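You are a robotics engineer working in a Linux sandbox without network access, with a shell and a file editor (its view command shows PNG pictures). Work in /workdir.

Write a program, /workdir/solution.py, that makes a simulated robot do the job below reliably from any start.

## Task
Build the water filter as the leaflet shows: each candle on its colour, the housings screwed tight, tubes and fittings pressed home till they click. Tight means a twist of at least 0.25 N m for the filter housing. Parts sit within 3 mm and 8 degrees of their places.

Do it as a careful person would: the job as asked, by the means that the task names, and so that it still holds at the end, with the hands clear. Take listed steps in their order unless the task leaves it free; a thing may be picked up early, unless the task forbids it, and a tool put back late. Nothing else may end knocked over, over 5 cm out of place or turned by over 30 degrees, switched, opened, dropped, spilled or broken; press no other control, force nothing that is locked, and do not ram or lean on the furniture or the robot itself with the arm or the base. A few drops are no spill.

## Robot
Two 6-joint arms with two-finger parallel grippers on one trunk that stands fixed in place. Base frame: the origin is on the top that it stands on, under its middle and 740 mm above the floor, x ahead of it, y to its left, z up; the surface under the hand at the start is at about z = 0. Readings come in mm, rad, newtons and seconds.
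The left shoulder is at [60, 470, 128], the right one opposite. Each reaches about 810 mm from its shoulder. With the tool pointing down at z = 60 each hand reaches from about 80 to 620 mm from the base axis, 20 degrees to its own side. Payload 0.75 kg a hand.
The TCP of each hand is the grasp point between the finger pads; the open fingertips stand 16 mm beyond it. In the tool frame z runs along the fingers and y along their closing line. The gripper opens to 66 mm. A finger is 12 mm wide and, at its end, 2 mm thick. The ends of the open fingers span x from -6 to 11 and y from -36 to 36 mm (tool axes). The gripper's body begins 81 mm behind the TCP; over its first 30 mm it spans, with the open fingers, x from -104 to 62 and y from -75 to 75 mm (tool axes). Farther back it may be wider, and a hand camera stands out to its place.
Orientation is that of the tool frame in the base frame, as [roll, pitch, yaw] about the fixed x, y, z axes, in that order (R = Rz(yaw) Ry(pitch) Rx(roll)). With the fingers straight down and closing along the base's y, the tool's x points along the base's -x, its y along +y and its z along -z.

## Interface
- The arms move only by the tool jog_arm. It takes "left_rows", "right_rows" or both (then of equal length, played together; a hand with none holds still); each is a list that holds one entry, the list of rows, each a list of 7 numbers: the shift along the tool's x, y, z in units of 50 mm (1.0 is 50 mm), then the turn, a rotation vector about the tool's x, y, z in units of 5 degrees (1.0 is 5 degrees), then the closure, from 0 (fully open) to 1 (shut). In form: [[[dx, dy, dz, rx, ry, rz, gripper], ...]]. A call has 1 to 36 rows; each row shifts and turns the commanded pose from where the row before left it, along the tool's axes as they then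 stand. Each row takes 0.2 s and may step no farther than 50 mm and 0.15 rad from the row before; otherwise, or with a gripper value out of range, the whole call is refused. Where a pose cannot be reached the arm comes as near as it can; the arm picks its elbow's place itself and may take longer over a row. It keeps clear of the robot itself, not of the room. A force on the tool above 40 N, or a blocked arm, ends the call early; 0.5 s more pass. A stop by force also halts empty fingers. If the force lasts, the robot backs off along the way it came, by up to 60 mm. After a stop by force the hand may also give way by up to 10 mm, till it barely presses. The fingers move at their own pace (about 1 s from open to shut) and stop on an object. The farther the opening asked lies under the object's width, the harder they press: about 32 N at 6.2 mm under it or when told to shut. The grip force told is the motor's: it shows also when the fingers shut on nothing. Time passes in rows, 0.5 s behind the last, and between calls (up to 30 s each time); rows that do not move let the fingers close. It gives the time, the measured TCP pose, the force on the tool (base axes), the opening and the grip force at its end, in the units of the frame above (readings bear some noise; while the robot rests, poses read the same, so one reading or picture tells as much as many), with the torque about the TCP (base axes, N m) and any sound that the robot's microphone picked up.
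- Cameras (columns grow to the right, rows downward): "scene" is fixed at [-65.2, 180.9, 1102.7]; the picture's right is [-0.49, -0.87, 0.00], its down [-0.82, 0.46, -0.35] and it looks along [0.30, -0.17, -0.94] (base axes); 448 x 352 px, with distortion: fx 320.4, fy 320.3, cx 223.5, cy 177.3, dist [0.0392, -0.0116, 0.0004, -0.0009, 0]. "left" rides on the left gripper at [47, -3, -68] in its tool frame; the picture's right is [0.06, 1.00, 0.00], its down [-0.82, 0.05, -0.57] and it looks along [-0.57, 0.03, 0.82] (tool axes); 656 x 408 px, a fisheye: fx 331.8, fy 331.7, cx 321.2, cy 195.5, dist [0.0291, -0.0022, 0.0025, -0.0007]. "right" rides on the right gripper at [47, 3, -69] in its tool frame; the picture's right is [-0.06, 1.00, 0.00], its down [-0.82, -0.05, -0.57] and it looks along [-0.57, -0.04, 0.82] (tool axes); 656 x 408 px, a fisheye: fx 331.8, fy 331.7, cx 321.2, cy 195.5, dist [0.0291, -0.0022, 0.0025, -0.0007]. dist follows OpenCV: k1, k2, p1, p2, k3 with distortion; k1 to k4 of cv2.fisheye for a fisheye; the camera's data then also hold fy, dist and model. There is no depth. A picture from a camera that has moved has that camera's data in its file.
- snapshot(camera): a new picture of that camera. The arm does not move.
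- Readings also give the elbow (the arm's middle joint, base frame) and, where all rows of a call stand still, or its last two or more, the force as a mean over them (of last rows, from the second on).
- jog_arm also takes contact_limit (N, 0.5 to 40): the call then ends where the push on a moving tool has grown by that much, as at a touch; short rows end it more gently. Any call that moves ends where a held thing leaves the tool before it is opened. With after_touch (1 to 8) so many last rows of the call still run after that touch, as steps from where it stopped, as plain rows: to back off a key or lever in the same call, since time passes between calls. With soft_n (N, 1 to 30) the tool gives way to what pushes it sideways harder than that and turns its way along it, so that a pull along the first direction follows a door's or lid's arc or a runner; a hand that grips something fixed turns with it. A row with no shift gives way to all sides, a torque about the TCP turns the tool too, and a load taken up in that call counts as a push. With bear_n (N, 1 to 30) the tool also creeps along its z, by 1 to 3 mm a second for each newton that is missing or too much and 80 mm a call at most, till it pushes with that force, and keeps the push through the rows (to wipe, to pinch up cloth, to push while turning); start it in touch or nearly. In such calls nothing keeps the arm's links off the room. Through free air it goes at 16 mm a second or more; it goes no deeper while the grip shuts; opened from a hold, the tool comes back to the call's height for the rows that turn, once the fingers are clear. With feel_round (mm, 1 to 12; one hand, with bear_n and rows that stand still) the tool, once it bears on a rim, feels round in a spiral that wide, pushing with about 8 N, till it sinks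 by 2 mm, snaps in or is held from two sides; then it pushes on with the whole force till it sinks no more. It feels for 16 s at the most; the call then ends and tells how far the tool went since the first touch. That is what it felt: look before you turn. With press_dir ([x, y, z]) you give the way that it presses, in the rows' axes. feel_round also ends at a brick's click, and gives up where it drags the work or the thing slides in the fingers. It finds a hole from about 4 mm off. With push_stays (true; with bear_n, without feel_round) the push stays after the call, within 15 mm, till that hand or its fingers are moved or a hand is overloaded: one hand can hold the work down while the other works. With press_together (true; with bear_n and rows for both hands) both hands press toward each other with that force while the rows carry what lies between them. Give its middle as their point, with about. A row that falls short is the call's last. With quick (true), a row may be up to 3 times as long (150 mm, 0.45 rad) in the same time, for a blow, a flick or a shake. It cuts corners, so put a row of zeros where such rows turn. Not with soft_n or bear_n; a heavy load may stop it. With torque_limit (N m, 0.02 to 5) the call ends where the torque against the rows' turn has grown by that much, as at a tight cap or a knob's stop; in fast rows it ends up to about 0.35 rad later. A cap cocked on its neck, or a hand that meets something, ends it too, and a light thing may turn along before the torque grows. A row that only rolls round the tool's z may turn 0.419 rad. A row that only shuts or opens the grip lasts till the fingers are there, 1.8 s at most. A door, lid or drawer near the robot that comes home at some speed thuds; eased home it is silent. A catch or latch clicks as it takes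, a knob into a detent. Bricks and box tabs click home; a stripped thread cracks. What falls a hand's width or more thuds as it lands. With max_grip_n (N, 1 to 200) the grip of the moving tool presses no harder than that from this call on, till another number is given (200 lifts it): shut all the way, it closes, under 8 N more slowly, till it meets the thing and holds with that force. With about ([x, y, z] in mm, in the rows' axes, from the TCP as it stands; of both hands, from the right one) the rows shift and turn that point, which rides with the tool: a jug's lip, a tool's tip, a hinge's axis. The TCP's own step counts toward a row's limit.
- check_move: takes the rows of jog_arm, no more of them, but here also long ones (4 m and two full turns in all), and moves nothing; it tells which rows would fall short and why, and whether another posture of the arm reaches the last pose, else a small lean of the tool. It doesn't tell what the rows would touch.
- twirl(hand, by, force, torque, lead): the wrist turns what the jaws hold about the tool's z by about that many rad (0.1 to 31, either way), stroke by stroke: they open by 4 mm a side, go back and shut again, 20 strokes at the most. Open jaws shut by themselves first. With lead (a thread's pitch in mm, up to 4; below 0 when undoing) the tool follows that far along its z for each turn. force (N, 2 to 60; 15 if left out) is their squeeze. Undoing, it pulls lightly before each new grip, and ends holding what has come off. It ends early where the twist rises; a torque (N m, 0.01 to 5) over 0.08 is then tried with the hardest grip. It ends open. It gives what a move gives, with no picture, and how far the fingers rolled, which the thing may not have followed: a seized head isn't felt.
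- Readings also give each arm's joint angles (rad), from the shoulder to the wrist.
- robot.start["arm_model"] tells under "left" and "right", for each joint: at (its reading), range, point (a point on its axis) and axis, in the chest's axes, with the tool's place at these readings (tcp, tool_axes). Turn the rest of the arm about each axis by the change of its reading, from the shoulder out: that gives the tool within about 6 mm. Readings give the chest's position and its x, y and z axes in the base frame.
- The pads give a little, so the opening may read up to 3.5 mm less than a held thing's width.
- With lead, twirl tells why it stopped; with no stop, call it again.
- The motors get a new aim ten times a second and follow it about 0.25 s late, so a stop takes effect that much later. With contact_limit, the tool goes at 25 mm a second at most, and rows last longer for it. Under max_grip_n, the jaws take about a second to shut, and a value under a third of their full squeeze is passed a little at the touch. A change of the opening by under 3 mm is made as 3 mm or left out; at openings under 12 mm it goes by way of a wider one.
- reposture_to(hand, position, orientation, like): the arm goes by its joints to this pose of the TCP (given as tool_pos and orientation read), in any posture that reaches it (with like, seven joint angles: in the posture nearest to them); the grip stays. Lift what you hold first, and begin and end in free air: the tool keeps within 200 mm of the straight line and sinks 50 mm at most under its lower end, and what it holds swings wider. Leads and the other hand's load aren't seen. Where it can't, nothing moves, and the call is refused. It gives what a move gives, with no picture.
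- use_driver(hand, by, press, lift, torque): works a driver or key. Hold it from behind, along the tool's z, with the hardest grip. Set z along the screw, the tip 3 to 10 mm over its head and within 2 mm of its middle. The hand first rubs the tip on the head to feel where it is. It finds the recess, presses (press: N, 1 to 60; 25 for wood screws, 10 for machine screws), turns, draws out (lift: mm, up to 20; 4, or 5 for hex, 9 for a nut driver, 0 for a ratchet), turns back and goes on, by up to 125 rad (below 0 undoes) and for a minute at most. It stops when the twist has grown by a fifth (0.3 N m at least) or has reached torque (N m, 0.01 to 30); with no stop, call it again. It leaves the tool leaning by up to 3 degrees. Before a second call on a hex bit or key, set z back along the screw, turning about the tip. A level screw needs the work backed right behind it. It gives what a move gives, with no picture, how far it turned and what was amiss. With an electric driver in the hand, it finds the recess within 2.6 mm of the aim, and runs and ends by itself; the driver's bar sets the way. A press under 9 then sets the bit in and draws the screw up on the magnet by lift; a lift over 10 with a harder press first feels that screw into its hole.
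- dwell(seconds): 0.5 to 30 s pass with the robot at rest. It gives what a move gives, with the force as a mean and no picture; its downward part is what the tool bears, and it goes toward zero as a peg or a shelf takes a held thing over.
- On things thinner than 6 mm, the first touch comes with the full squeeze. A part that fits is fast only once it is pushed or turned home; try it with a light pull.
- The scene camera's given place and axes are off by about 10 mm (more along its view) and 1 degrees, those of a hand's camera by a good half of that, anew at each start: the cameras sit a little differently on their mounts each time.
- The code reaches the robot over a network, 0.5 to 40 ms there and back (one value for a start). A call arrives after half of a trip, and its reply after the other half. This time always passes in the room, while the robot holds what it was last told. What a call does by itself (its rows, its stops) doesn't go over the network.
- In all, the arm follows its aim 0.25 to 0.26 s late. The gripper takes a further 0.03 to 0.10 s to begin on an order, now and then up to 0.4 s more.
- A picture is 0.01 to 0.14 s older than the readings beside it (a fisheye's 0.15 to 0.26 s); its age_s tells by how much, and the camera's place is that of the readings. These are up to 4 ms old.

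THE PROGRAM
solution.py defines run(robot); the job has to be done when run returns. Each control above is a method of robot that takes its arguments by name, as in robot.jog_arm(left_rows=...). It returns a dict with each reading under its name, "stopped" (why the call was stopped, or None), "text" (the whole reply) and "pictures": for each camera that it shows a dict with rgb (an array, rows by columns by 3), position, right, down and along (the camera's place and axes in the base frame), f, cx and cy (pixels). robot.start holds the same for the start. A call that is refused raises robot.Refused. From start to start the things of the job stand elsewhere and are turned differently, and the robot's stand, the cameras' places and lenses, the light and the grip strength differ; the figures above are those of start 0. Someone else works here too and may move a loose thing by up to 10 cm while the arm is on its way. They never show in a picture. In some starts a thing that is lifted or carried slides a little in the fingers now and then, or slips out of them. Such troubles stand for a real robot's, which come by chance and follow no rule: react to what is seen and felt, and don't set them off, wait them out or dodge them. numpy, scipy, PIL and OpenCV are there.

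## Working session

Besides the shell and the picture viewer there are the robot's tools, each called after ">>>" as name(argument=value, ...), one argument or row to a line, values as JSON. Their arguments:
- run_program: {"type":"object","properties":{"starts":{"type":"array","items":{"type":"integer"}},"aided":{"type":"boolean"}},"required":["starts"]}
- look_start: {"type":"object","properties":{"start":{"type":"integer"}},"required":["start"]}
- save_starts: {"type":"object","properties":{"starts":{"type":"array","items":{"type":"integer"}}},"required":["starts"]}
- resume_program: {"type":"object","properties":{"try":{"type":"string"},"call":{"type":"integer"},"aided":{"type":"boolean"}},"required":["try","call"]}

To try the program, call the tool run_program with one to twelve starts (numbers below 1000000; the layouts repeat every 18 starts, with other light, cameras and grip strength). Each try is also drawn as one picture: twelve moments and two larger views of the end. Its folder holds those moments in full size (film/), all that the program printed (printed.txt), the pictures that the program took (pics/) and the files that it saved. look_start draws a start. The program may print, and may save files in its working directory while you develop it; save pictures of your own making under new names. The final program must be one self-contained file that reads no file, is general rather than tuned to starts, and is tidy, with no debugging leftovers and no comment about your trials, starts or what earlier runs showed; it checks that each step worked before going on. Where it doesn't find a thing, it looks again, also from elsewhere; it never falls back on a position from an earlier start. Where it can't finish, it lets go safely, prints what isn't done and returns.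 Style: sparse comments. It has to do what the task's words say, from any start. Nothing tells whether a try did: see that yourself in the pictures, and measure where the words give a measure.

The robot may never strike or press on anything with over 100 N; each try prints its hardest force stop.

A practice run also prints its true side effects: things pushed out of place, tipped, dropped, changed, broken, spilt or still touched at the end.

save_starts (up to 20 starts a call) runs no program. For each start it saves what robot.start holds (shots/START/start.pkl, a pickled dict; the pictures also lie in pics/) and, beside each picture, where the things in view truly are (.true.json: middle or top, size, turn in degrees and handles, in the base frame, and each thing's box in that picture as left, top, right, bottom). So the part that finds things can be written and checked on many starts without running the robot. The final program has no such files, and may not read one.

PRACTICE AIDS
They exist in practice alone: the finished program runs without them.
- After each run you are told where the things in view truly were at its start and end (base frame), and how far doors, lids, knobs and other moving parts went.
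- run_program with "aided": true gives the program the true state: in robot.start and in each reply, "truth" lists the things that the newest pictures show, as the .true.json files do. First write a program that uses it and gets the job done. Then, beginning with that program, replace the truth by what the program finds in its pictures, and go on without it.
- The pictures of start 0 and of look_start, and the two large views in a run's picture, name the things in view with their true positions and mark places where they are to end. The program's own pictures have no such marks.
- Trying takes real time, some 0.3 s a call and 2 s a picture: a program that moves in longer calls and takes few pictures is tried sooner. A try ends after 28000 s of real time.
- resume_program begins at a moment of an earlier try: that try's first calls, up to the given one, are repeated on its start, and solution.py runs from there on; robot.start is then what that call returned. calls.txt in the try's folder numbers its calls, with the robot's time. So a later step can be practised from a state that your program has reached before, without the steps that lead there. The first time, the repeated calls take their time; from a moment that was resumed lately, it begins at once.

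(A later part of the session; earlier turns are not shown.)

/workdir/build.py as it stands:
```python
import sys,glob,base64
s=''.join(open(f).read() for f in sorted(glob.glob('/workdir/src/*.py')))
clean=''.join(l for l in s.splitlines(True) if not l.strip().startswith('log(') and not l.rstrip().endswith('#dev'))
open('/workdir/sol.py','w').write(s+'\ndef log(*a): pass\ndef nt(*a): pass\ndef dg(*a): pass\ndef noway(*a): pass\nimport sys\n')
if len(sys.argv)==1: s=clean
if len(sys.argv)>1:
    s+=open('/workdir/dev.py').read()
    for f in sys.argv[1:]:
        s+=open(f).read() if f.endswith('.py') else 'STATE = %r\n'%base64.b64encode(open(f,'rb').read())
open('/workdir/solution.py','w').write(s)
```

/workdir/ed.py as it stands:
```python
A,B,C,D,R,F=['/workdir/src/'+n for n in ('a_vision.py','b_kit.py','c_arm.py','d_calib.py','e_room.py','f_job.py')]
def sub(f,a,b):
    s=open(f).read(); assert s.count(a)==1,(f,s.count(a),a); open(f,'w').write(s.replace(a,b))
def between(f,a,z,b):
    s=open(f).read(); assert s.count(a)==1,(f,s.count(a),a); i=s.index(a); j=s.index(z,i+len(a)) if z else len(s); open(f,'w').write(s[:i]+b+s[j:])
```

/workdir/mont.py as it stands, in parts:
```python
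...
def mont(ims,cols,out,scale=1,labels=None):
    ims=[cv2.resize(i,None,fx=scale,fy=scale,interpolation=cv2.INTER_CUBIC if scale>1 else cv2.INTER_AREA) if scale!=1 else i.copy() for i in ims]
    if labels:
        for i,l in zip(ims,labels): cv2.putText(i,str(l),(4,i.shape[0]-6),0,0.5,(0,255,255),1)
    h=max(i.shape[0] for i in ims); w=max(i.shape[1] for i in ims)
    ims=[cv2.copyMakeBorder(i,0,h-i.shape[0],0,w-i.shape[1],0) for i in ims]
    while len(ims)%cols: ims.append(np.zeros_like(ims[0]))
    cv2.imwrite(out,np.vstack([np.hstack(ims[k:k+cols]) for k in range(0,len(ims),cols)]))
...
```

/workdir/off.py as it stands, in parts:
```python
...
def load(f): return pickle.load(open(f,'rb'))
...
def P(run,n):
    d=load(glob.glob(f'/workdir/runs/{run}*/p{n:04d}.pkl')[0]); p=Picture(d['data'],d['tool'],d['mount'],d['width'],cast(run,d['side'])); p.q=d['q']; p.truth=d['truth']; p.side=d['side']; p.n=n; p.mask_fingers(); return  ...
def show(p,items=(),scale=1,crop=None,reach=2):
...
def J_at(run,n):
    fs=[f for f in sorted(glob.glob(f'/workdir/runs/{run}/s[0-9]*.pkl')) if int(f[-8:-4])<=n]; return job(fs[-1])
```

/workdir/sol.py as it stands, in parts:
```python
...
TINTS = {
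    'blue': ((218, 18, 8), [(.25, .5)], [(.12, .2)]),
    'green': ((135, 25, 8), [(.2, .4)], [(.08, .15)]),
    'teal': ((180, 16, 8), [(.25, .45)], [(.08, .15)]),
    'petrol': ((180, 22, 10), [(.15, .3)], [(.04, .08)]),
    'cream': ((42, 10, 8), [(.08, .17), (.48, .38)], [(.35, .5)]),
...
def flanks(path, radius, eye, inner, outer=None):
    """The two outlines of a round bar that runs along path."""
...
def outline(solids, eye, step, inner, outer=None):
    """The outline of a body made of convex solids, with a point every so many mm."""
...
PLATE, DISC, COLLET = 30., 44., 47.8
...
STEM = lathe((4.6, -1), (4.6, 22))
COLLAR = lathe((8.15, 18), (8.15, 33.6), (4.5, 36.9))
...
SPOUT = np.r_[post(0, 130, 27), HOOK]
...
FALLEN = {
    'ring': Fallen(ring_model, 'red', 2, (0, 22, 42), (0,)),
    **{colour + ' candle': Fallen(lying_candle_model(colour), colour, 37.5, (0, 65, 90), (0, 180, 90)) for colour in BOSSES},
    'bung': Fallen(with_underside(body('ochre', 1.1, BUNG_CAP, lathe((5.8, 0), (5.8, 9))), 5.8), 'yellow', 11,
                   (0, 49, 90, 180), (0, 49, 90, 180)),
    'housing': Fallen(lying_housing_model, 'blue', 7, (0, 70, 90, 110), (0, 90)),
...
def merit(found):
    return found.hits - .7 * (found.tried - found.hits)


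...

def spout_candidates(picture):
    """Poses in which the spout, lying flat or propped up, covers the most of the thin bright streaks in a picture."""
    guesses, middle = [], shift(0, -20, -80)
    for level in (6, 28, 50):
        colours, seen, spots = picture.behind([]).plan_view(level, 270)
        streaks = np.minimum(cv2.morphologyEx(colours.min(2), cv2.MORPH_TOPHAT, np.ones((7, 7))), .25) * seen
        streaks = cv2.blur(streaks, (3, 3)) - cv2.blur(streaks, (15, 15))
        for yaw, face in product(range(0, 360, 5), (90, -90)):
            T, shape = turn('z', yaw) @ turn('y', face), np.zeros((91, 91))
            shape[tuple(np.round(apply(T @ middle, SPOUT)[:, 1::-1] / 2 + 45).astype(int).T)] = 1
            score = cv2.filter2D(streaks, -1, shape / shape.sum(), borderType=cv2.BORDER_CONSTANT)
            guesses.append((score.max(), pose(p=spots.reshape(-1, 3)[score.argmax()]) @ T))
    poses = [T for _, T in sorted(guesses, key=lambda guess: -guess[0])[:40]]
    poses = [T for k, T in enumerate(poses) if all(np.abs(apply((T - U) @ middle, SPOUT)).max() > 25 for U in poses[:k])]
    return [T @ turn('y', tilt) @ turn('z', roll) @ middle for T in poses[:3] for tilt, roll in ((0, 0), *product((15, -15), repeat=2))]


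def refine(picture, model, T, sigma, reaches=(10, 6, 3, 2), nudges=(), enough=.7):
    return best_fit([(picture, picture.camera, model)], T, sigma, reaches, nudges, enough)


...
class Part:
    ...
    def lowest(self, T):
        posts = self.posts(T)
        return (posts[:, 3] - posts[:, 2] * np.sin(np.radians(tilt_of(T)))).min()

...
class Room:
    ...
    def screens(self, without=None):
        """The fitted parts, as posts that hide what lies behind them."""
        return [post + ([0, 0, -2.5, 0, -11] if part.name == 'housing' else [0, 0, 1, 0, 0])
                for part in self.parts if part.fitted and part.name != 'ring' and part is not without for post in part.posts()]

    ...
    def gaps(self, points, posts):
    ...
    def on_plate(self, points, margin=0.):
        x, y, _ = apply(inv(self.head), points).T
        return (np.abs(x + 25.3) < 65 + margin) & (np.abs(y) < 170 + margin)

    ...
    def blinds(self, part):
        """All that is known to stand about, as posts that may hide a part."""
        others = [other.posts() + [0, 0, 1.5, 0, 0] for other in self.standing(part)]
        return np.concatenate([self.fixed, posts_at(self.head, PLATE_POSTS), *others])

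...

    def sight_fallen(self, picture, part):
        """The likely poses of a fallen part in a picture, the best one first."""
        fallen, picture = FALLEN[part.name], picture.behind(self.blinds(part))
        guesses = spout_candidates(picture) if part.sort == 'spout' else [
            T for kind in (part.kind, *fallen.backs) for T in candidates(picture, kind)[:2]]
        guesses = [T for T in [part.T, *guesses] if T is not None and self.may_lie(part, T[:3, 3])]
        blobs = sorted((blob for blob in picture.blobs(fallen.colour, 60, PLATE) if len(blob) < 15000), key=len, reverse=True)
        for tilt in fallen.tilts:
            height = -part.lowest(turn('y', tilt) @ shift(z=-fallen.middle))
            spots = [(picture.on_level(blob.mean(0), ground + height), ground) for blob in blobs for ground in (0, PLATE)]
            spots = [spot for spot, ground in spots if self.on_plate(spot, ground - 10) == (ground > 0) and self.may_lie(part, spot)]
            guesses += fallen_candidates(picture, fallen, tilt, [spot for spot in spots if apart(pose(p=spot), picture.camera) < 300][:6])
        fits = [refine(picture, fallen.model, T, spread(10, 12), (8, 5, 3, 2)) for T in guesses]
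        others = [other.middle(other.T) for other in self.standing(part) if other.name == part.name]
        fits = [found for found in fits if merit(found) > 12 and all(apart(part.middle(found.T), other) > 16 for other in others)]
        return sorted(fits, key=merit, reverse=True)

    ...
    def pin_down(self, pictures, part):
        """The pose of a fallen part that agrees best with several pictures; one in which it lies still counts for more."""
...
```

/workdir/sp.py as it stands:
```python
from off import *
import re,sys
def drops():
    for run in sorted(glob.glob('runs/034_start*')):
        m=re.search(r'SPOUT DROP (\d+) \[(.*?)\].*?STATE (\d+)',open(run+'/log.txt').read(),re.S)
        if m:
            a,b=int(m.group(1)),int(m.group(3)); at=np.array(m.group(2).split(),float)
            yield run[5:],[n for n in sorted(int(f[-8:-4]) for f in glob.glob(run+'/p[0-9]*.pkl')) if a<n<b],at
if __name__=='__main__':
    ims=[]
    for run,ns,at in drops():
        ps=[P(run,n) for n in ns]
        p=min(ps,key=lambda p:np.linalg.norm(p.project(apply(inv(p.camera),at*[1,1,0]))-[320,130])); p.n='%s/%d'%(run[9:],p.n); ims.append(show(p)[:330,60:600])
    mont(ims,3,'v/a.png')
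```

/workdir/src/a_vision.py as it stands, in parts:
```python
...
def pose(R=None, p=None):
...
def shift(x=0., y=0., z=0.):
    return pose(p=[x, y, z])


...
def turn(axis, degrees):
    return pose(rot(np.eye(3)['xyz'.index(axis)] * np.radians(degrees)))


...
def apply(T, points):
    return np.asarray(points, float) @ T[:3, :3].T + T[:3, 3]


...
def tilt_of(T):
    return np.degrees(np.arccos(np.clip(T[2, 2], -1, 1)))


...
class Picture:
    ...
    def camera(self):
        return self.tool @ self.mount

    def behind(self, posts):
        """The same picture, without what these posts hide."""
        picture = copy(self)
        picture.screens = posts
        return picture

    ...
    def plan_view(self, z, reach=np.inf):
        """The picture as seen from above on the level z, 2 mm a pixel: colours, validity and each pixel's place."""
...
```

View /workdir/v/a.png

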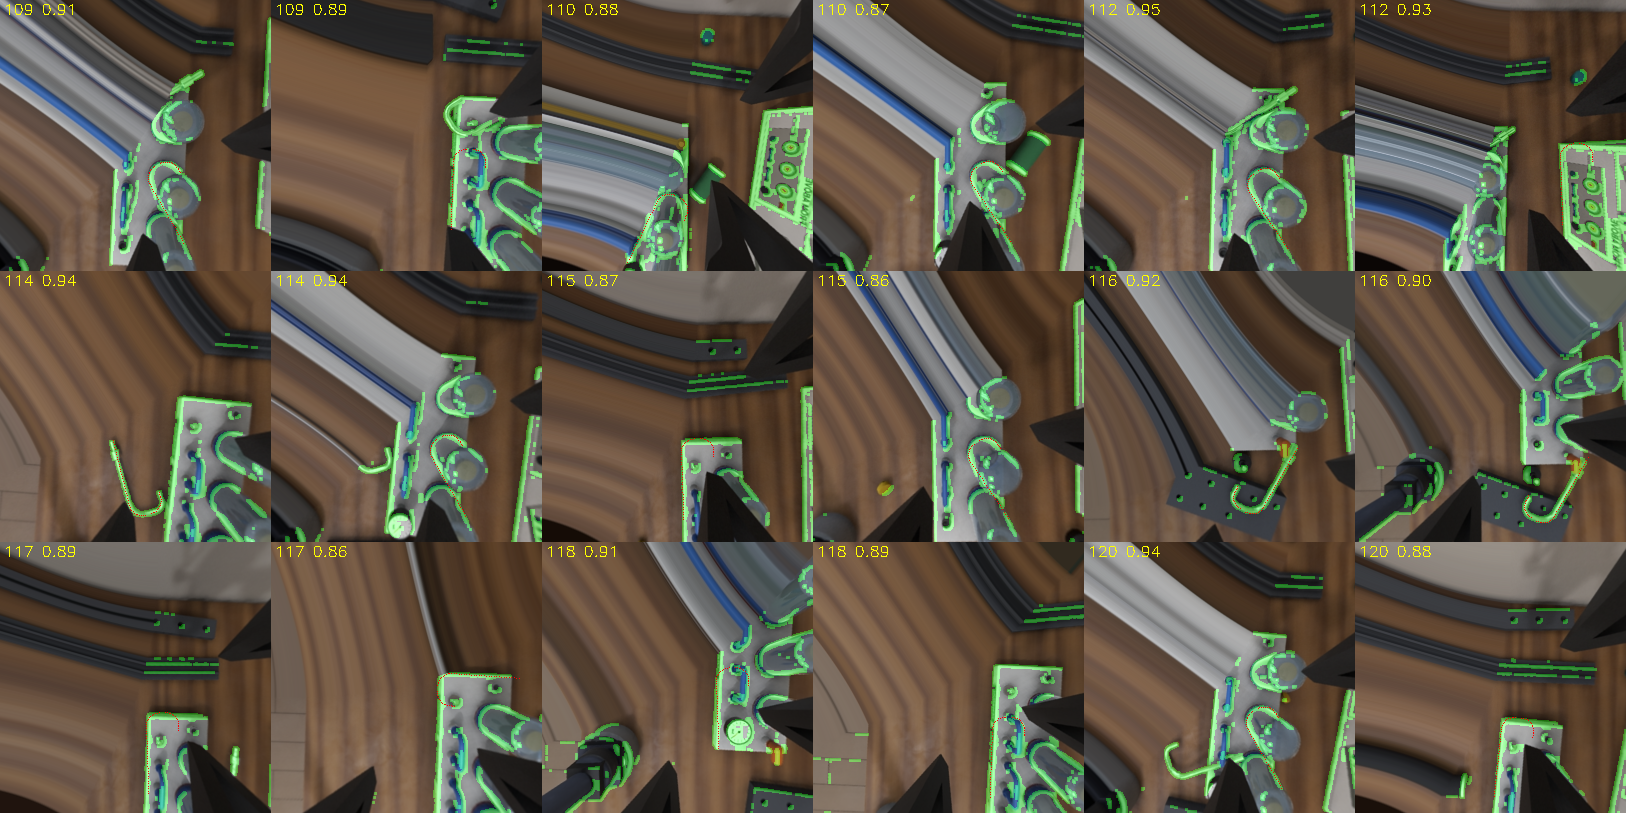

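```bash
cd /workdir && python3 - <<'E'
from ed import *
between(B,'def spout_candidates','def refine(picture','')
sub(R,'''    def sight_fallen(self''','''    def spout_candidates(self, picture):
        """Poses in which the spout, flat or propped up, covers those thin bright streaks that nothing known explains."""
        colours, seen, spots = picture.behind(np.add(self.screens(), [0, 0, 7, 0, 0])).plan_view(PLATE, 270)
        spots, eye, middle, guesses = spots.reshape(-1, 3), picture.camera[:3, 3], shift(0, -20, -80), []
        plain = (self.on_plate(spots, 9) == self.on_plate(spots, -9)) & (self.gaps(spots, np.array(self.fixed)) > 20)
        streaks = (cv2.morphologyEx(colours.min(2), cv2.MORPH_TOPHAT, np.ones((6, 6))) > .1) & (colours.min(2) > .33)
        streaks = (cv2.dilate(np.float32(streaks), np.ones((3, 3))) - .45) * (seen & plain.reshape(seen.shape))
        for level, yaw, face in product((6, 28, 50), range(0, 360, 4), (90, -90)):
            T, shape, scale = turn('z', yaw) @ turn('y', face), np.zeros((121, 121)), np.clip((eye[2] - level) / (eye[2] - PLATE), .8, 2)
            shape[tuple(np.round(apply(T @ middle, SPOUT)[:, 1::-1] / 2 / scale + 60).astype(int).T)] = 1
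            score = cv2.filter2D(streaks, -1, shape / shape.sum(), borderType=cv2.BORDER_CONSTANT)
            guesses.append((score.max(), pose(p=eye + scale * (spots[score.argmax()] - eye)) @ T))
        self.best = max(guesses, key=lambda g: g[0])  #dev
        poses = [T for score, T in sorted(guesses, key=lambda guess: -guess[0])[:40] if score > .24]
        poses = [T for k, T in enumerate(poses) if all(np.abs(apply((T - U) @ middle, SPOUT)).max() > 25 for U in poses[:k])]
        return [T @ turn('y', tilt) @ turn('z', roll) @ middle for T in poses[:3] for tilt, roll in ((0, 0), *product((15, -15), repeat=2))]

    def sight_fallen(self''')
sub(R,"guesses = spout_candidates(picture)","guesses = self.spout_candidates(picture)")
E
python3 build.py exp.py; cat > sp2.py <<'E'
from sp import *
import time
from multiprocessing import Pool
def one(a):
    run,ns,at=a; J=J_at(run,ns[-1]+3); part=J.room.parts[-1]; part.T=None; part.hold=None; part.lost=True
    ps=[P(run,n) for n in ns]; t=time.time(); fs=[]; s=run[-3:]
    for p in ps:
        fs.append(J.room.sight_fallen(p,part)); b=J.room.best; s+=' %.2f(%d,%d)'%(b[0],*b[1][:2,3])
    k=sorted(range(len(ps)),key=lambda k:-(merit(fs[k][0]) if fs[k] else -99))[:3]
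    s+=' %.1fs'%((time.time()-t)/7)
    if not any(fs): return s,[],None
    b=J.room.pin_down([ps[i] for i in k],part)
    s+=' => %s tilt %.0f low %.1f %d/%d'%(b.T[:3,3],tilt_of(b.T),part.lowest(b.T),b.hits,b.tried)
    return s,[show(ps[i].behind(J.room.blinds(part)),[(b.T,lying_spout_model)],1,(apply(b.T,[0,15,85]),130)) for i in k[:2]],(run,ns,b.T)
if __name__=='__main__':
    out=Pool(2).map(one,list(drops()))
    for s,*_ in out: print(s)
    pickle.dump([o[2] for o in out if o[2]],open('spouts.pkl','wb'))
    mont([i for _,ims,_ in out for i in ims],6,'v/a.png')
E
export OMP_NUM_THREADS=1 OPENBLAS_NUM_THREADS=1; timeout 550 python3 sp2.py
```

```text
109 0.35(489,-139) 0.34(196,65) 0.38(498,-268) 0.39(507,-410) 0.35(259,-314) 0.36(500,-268) 0.43(249,-296) 2.8s => [ 481.6  -223.68    8.68] tilt 90 low 0.2 211/313
110 0.37(492,-129) 0.29(238,58) 0.38(522,-296) 0.38(500,-149) 0.30(452,-240) 0.37(521,-296) 0.37(245,-362) 2.6s => [ 494.55 -220.24    8.53] tilt 90 low 0.0 128/234
112 0.37(493,-145) 0.25(274,72) 0.37(492,-217) 0.38(500,-55) 0.43(275,-291) 0.35(494,-218) 0.40(277,-296) 2.8s => [ 483.56 -125.15    8.73] tilt 90 low 0.2 220/390
114 0.36(467,-44) 0.36(477,-109) 0.37(494,-241) 0.36(478,-127) 0.55(129,-189) 0.36(495,-245) 0.38(492,-239) 2.8s => [ 455.14 -101.48   14.4 ] tilt 93 low 2.1 227/316
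115 0.20(90,160) 0.13(345,32) 0.38(523,-341) 0.39(522,-397) 0.25(245,-276) 0.36(526,-220) 0.25(206,-272) 2.5s => [ 511.06 -165.22    8.3 ] tilt 90 low -0.2 168/299
116 0.51(297,55) 0.50(298,56) 0.37(488,-160) 0.35(489,-142) 0.27(441,-298) 0.35(450,-164) 0.37(479,-294) 2.7s => [ 468.4  -232.76    8.52] tilt 90 low 0.0 182/292
117 0.18(420,-189) 0.33(299,66) 0.39(416,-186) 0.31(417,-187) 0.13(79,-59) 0.36(547,-220) 0.14(358,-293) 2.6s => [ 443.21 -265.55    8.32] tilt 90 low -0.2 134/206
118 0.12(259,155) 0.25(378,106) 0.39(539,-350) 0.12(253,-219) 0.12(311,-231) 0.37(544,-276) 0.19(314,-327) 2.5s => [ 525.81 -197.5     8.6 ] tilt 90 low 0.1 161/308
120 0.36(490,-69) 0.45(191,-75) 0.38(492,-80) 0.42(191,-68) 0.25(240,-258) 0.36(479,-165) 0.28(242,-260) 2.7s => [464.02  -7.52   8.52] tilt 90 low 0.0 157/297
```

View /workdir/v/a.png

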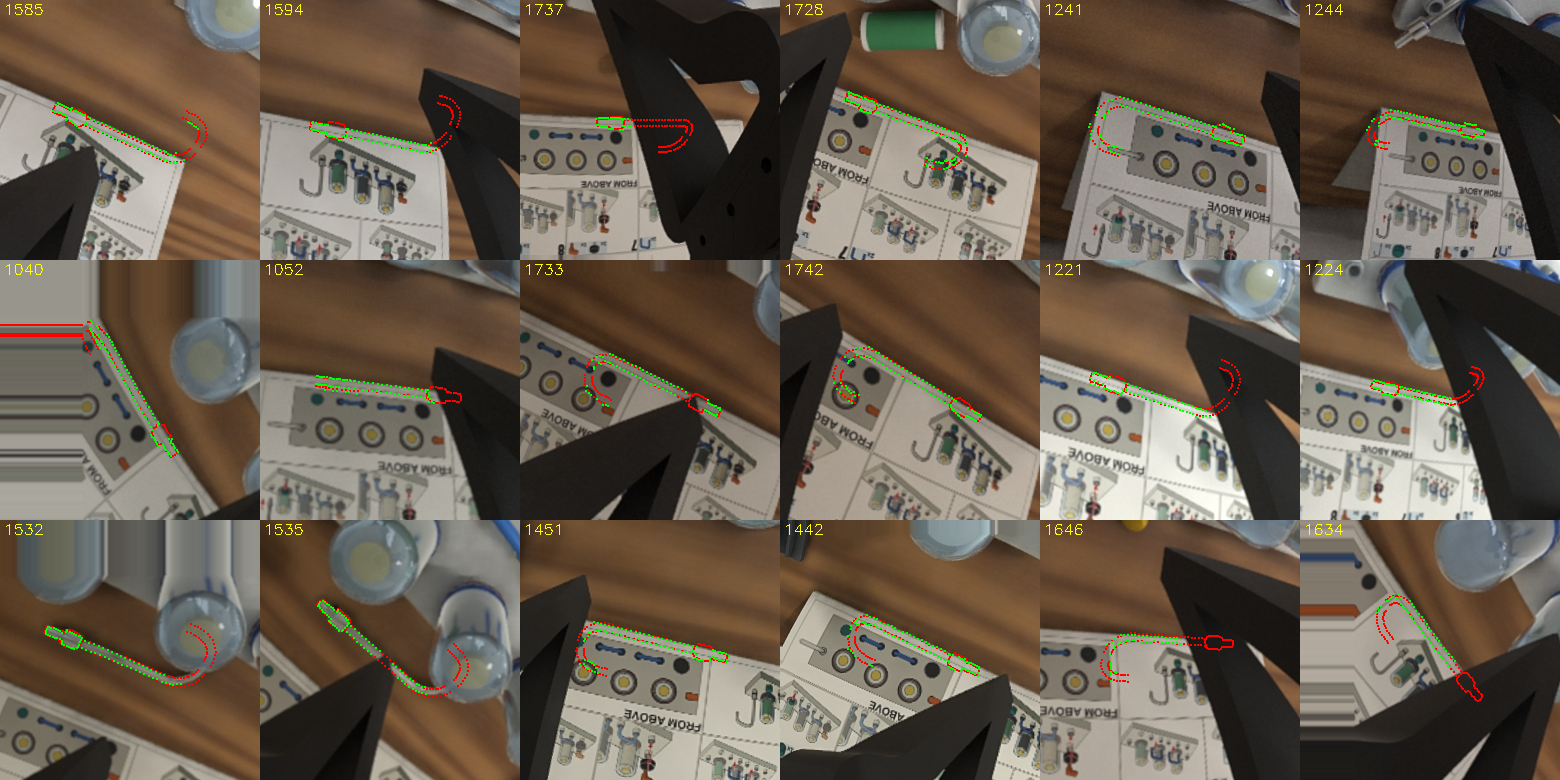

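```bash
cd /workdir && python3 - <<'E'
from ed import *
sub(R,'''        plain = (self.on_plate(spots, 9) == self.on_plate(spots, -9)) & (self.gaps(spots, np.array(self.fixed)) > 20)
''','''        ground = eye + (spots - eye) * eye[2] / (eye[2] - PLATE)
        plain = (self.on_plate(spots, 9) == self.on_plate(spots, -9)) & (self.gaps(ground, np.array(self.fixed)) > 10)
''')
sub(R,"if score > .24]","if score > .3]")
E
python3 build.py exp.py; export OMP_NUM_THREADS=1 OPENBLAS_NUM_THREADS=1; timeout 550 python3 sp2.py
```

```text
109 0.23(182,58) 0.34(196,65) 0.15(173,-100) 0.21(236,-79) 0.35(259,-314) 0.14(341,-412) 0.43(249,-296) 2.5s => [ 337.82 -340.49   38.55] tilt 90 low 30.1 109/202
110 0.28(254,32) 0.29(238,58) 0.30(197,41) 0.16(407,-220) 0.23(64,-156) 0.18(349,-462) 0.37(245,-362) 2.5s => [ 314.6  -408.56    8.53] tilt 90 low 0.0 47/89
112 0.22(308,67) 0.25(274,72) 0.15(207,28) 0.28(288,-310) 0.43(275,-291) 0.19(226,-131) 0.40(277,-296) 2.5s => [ 359.21 -325.59   38.61] tilt 90 low 30.1 152/241
114 0.31(158,20) 0.28(205,23) 0.33(192,62) 0.32(149,26) 0.55(129,-189) 0.11(203,-103) 0.19(132,-193) 2.6s => [  92.23 -261.01    8.35] tilt 90 low -0.1 74/171
115 0.20(90,160) 0.13(345,32) 0.11(177,-34) 0.12(180,-18) 0.25(245,-276) 0.20(595,-530) 0.25(206,-272) 2.5s
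116 0.51(297,55) 0.50(298,56) 0.16(540,-427) 0.10(492,-307) 0.14(49,-100) 0.13(178,-22) 0.06(329,-222) 2.6s => [357.5  -12.52   8.59] tilt 90 low 0.1 142/265
117 0.18(420,-189) 0.33(299,66) 0.39(416,-186) 0.31(417,-187) 0.13(79,-59) 0.34(416,-188) 0.14(358,-293) 2.5s => [ 443.04 -265.77    8.23] tilt 90 low -0.3 154/266
118 0.12(259,155) 0.29(-78,101) 0.10(227,-115) 0.12(253,-219) 0.12(311,-231) 0.15(228,-71) 0.19(314,-327) 2.4s
120 0.31(210,13) 0.45(191,-75) 0.23(198,9) 0.42(191,-68) 0.25(240,-258) 0.24(263,-108) 0.28(242,-260) 2.5s => [ 264.54 -102.79   58.44] tilt 107 low -3.1 154/232
```

View /workdir/v/a.png

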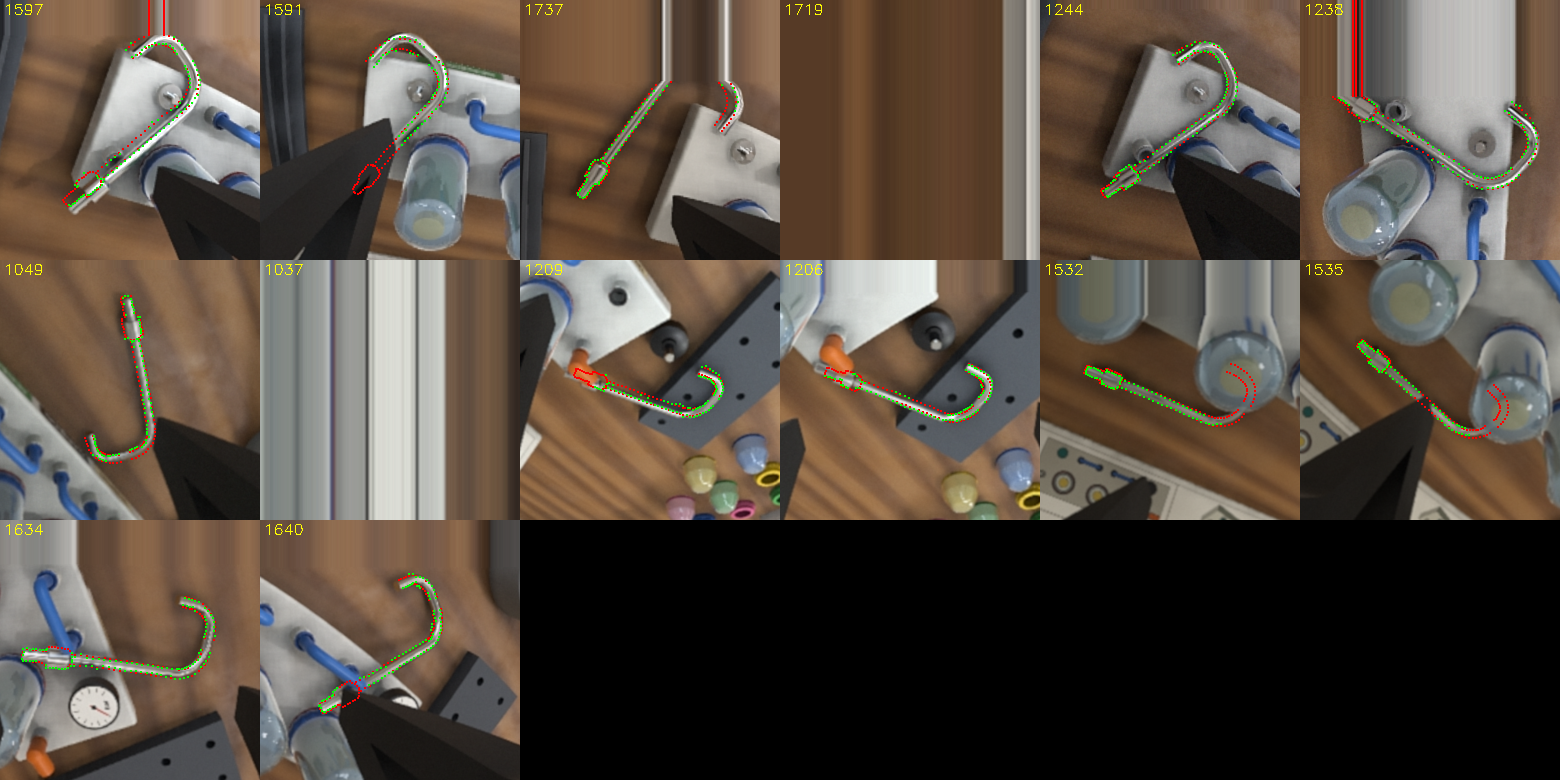

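```bash
cd /workdir && cat > sp5.py <<'E'
from sp import *
import sol
from multiprocessing import Pool
sol.TINTS['steel']=(None,[(.42,.27)],[(.25,.38)])
S=load('spouts.pkl'); V={'109':(1597,1591),'110':(1737,1731),'112':(1244,1238),'114':(1049,1046),'116':(1209,1206),'117':(1532,1535,1541),'120':(1634,1640)}
def mk(c,r): return lambda eye:[outline([COLLAR,STEM],eye,2.5,c),*flanks(SPOUT[8:],r,eye,c)]
def one(a):
    run,ns,T=a; J=J_at(run,ns[-1]+3); part=J.room.parts[-1]; part.T=None; part.hold=None; part.lost=True
    ps=[P(run,n) for n in V[run[-3:]]]; s=run[-3:]; ims=[]
    cs={p.n:J.room.spout_candidates(p) for p in ps}; J.room.spout_candidates=lambda p:cs[p.n]
    for c,r in ((None,4.2),('steel',4.2),('steel',3.5),('grey',3.5)):
        sol.FALLEN['spout']=FALLEN['spout']._replace(model=mk(c,r)); b=J.room.pin_down(ps,part)
        s+=' | %s t%.0f %.2f'%(apply(b.T,[0,0,48]).round(),tilt_of(b.T),b.hits/b.tried)
        if (c,r)==('steel',3.5): ims=[show(p.behind(J.room.blinds(part)),[(b.T,mk(c,r))],1.5,(apply(b.T,[0,15,85]),110)) for p in ps[:2]]
    return s,ims
if __name__=='__main__':
    out=Pool(2).map(one,S)
    for s,_ in out: print(s)
    mont([i for _,ims in out for i in ims],5,'v/a.png')
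E
export OMP_NUM_THREADS=1 OPENBLAS_NUM_THREADS=1; timeout 550 python3 sp5.py
```

```text
109 | [ 295. -319.   39.] t90 0.54 | [ 288. -299.   22.] t89 0.45 | [ 290. -319.   55.] t96 0.46 | [ 292. -299.   22.] t88 0.47
110 | [ 269. -394.    9.] t90 0.53 | [ 269. -394.    6.] t91 0.53 | [ 269. -394.    7.] t90 0.62 | [ 269. -394.    7.] t90 0.62
112 | [ 318. -300.   39.] t90 0.63 | [ 318. -301.   39.] t90 0.58 | [ 317. -299.   39.] t90 0.57 | [ 316. -303.   44.] t97 0.58
114 | [ 105. -216.    8.] t90 0.45 | [ 105. -217.    8.] t90 0.42 | [ 105. -216.   11.] t94 0.63 | [ 106. -216.   11.] t94 0.63
116 | [336.  32.   9.] t90 0.46 | [323.  13.  34.] t98 0.66 | [322.  10.  38.] t98 0.66 | [323.  10.  37.] t97 0.65
117 | [ 438. -218.    8.] t90 0.58 | [ 438. -218.    8.] t90 0.58 | [ 438. -218.    8.] t90 0.62 | [ 438. -218.    8.] t90 0.63
120 | [224. -81.  44.] t107 0.66 | [225. -81.  44.] t107 0.52 | [225. -85.  53.] t110 0.60 | [224. -85.  54.] t111 0.62
```

View /workdir/v/a.png

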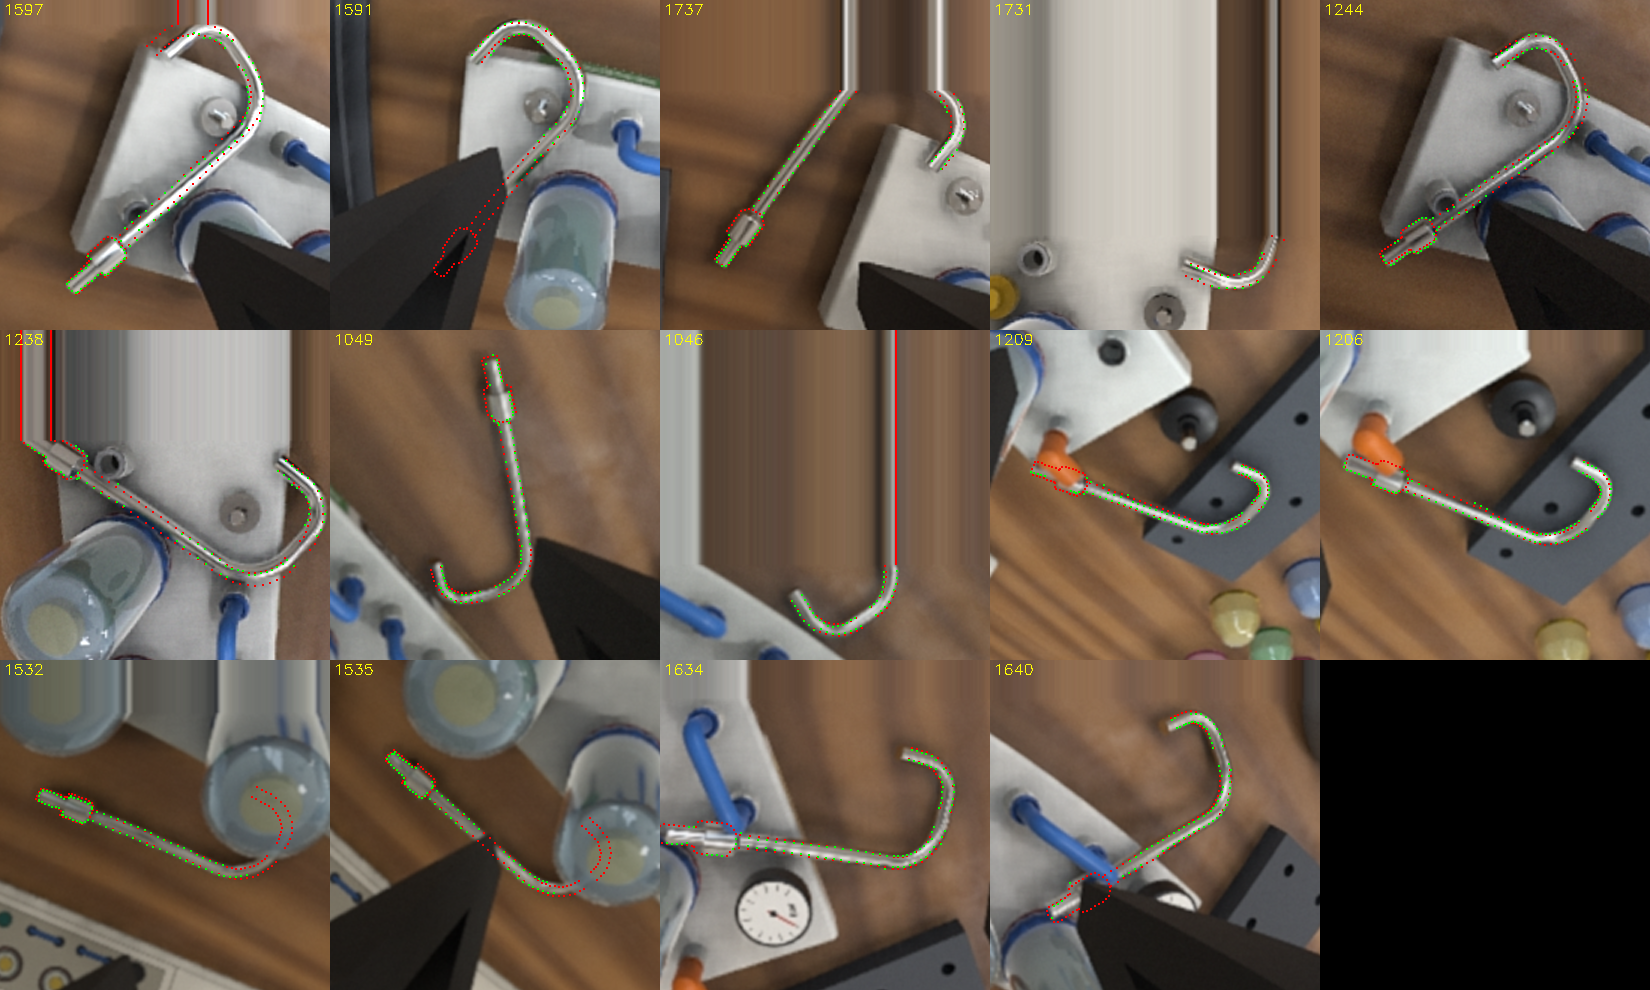

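```bash
cd /workdir && ls && wc -c src/* src_035/* && diff -r src src_035 | head -300
```

```text
F.pkl
G.pkl
a.txt
b.txt
ba.py
base.py
bed.py
bias.py
build.py
cl.py
clean_033.py
col.py
crop.py
det.py
dev.py
dry.py
ds.py
e1.py
e2.py
e3.py
e4.py
e5.py
e6.py
e7.py
e8.py
e9.py
ed.py
ent.py
ev.py
ev029.pkl
exp.py
exp2.py
exp_drop.py
exp_mech.py
exp_spout.py
fallen.py
fin.py
fr.pkl
fr.py
fr2.py
fr3.py
fr4.py
geo.py
gf.py
gm.py
hd.py
hobs.pkl
hs.py
idx.pkl
idx.py
lg.py
mont.py
moved.py
nd.py
nd2.py
noway1.pkl
noway2.pkl
nw.py
o1.txt
o2.txt
off.py
pics
plot.py
poses.pkl
poses2.pkl
ra.py
ra2.py
ra3.py
rg.py
rl.py
rn.py
rs.py
rt.py
runs
sec.py
sh.py
shape.py
shots
smoke.py
sol.py
sol_old.py
solution.py
sp.py
sp2.py
sp3.py
sp4.py
sp5.py
spouts.pkl
src
src_025
src_027
src_028
src_029
src_030
src_031
src_032
src_033
src_034
src_035
start0
t1.py
t10.py
t11.py
t12.py
t13.py
t14.py
t15.py
t16.py
t17.py
t18.py
t19.py
t2.py
t20.py
t21.py
t3.py
t4.py
t5.py
t6.py
t7.py
t8.py
t9.py
tb.py
tr.py
v
vis.py
 16705 src/a_vision.py
 13481 src/b_kit.py
 10462 src/c_arm.py
  4469 src/d_calib.py
 23238 src/e_room.py
 46374 src/f_job.py
 16676 src_035/a_vision.py
 12966 src_035/b_kit.py
 10499 src_035/c_arm.py
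  4469 src_035/d_calib.py
 21341 src_035/e_room.py
 46374 src_035/f_job.py
227054 total
diff -r src/a_vision.py src_035/a_vision.py
326c326
<     def plan_view(self, z, reach=np.inf):
---
>     def plan_view(self, z):
329,330c329
<         half = int(min(1.5 * (C[2, 3] - z) + 40, reach) / 2)
<         span = 2 * np.arange(-half, half + 1)
---
>         span = 2 * np.arange(-int(.75 * (C[2, 3] - z)) - 20, int(.75 * (C[2, 3] - z)) + 21)
diff -r src/b_kit.py src_035/b_kit.py
5d4
< DOWN = pose(np.diag([-1., 1., -1.]))
8c7
< IN_TRAY, FLAT = ('tube', 'gauge', 'elbow'), ('tube', 'elbow', 'spout')
---
> IN_TRAY, FLAT = ('tube', 'gauge', 'elbow'), ('tube', 'elbow')
51d49
< SPOUT = np.r_[post(0, 130, 27), HOOK]
158,161d155
< def lying_spout_model(eye):
<     return [outline([COLLAR, STEM], eye, 2.5, None), *flanks(SPOUT[8:], 4.2, eye, None)]
< 
< 
163,164c157,158
< # rests: those at which it lies still on level ground; backs: how it looks from above when it is upside down.
< Fallen = namedtuple('Fallen', 'model colour middle tilts rests backs', defaults=[()])
---
> # rests: those at which it lies still on level ground.
> Fallen = namedtuple('Fallen', 'model colour middle tilts rests')
172,173c166
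<     'gauge': Fallen(with_underside(lying_gauge_model, 4.2), 'white', 42, (0, 58, 90), (58, 90, 180),
<                     [KINDS['gauge']._replace(rest=shift(z=42 + ground) @ DOWN, mark=('black', 29, disc(20, 7))) for ground in (0, PLATE)]),
---
>     'gauge': Fallen(lying_gauge_model, 'white', 42, (0, 58, 90), (58, 90)),
176d168
<     'spout': Fallen(lying_spout_model, 'grey', 90, (), (90,)),
204c196
<     colours, seen, spots = picture.plan_view(apply(kind.rest, height * UP)[2])
---
>     colours, seen, spots = picture.plan_view(kind.rest[2, 3] + height)
diff -r src/c_arm.py src_035/c_arm.py
5a6
> DOWN = pose(np.diag([-1., 1., -1.]))
diff -r src/e_room.py src_035/e_room.py
196c196
<         ours = spot[1] < 230 or part.sort in IN_TRAY + FLAT
---
>         ours = spot[1] < 230 or part.sort in IN_TRAY
199,216d198
<     def spout_candidates(self, picture):
<         """Poses in which the spout, flat or propped up, covers those thin bright streaks that nothing known explains."""
<         colours, seen, spots = picture.behind(np.add(self.screens(), [0, 0, 7, 0, 0])).plan_view(PLATE, 270)
<         spots, eye, middle, guesses = spots.reshape(-1, 3), picture.camera[:3, 3], shift(0, -20, -80), []
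<         ground = eye + (spots - eye) * eye[2] / (eye[2] - PLATE)
<         plain = (self.on_plate(spots, 9) == self.on_plate(spots, -9)) & (self.gaps(ground, np.array(self.fixed)) > 10)
<         streaks = (cv2.morphologyEx(colours.min(2), cv2.MORPH_TOPHAT, np.ones((6, 6))) > .1) & (colours.min(2) > .33)
<         streaks = (cv2.dilate(np.float32(streaks), np.ones((3, 3))) - .45) * (seen & plain.reshape(seen.shape))
<         for level, yaw, face in product((6, 28, 50), range(0, 360, 4), (90, -90)):
<             T, shape, scale = turn('z', yaw) @ turn('y', face), np.zeros((121, 121)), np.clip((eye[2] - level) / (eye[2] - PLATE), .8, 2)
<             shape[tuple(np.round(apply(T @ middle, SPOUT)[:, 1::-1] / 2 / scale + 60).astype(int).T)] = 1
<             score = cv2.filter2D(streaks, -1, shape / shape.sum(), borderType=cv2.BORDER_CONSTANT)
<             guesses.append((score.max(), pose(p=eye + scale * (spots[score.argmax()] - eye)) @ T))
<         self.best = max(guesses, key=lambda g: g[0])  #dev
<         poses = [T for score, T in sorted(guesses, key=lambda guess: -guess[0])[:40] if score > .3]
<         poses = [T for k, T in enumerate(poses) if all(np.abs(apply((T - U) @ middle, SPOUT)).max() > 25 for U in poses[:k])]
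<         return [T @ turn('y', tilt) @ turn('z', roll) @ middle for T in poses[:3] for tilt, roll in ((0, 0), *product((15, -15), repeat=2))]
< 
220,222c202
<         guesses = self.spout_candidates(picture) if part.sort == 'spout' else [
<             T for kind in (part.kind, *fallen.backs) for T in candidates(picture, kind)[:2]]
<         guesses = [T for T in [part.T, *guesses] if T is not None and self.may_lie(part, T[:3, 3])]
---
>         guesses = [T for T in [part.T, *candidates(picture, part.kind)[:2]] if T is not None and self.may_lie(part, T[:3, 3])]
```

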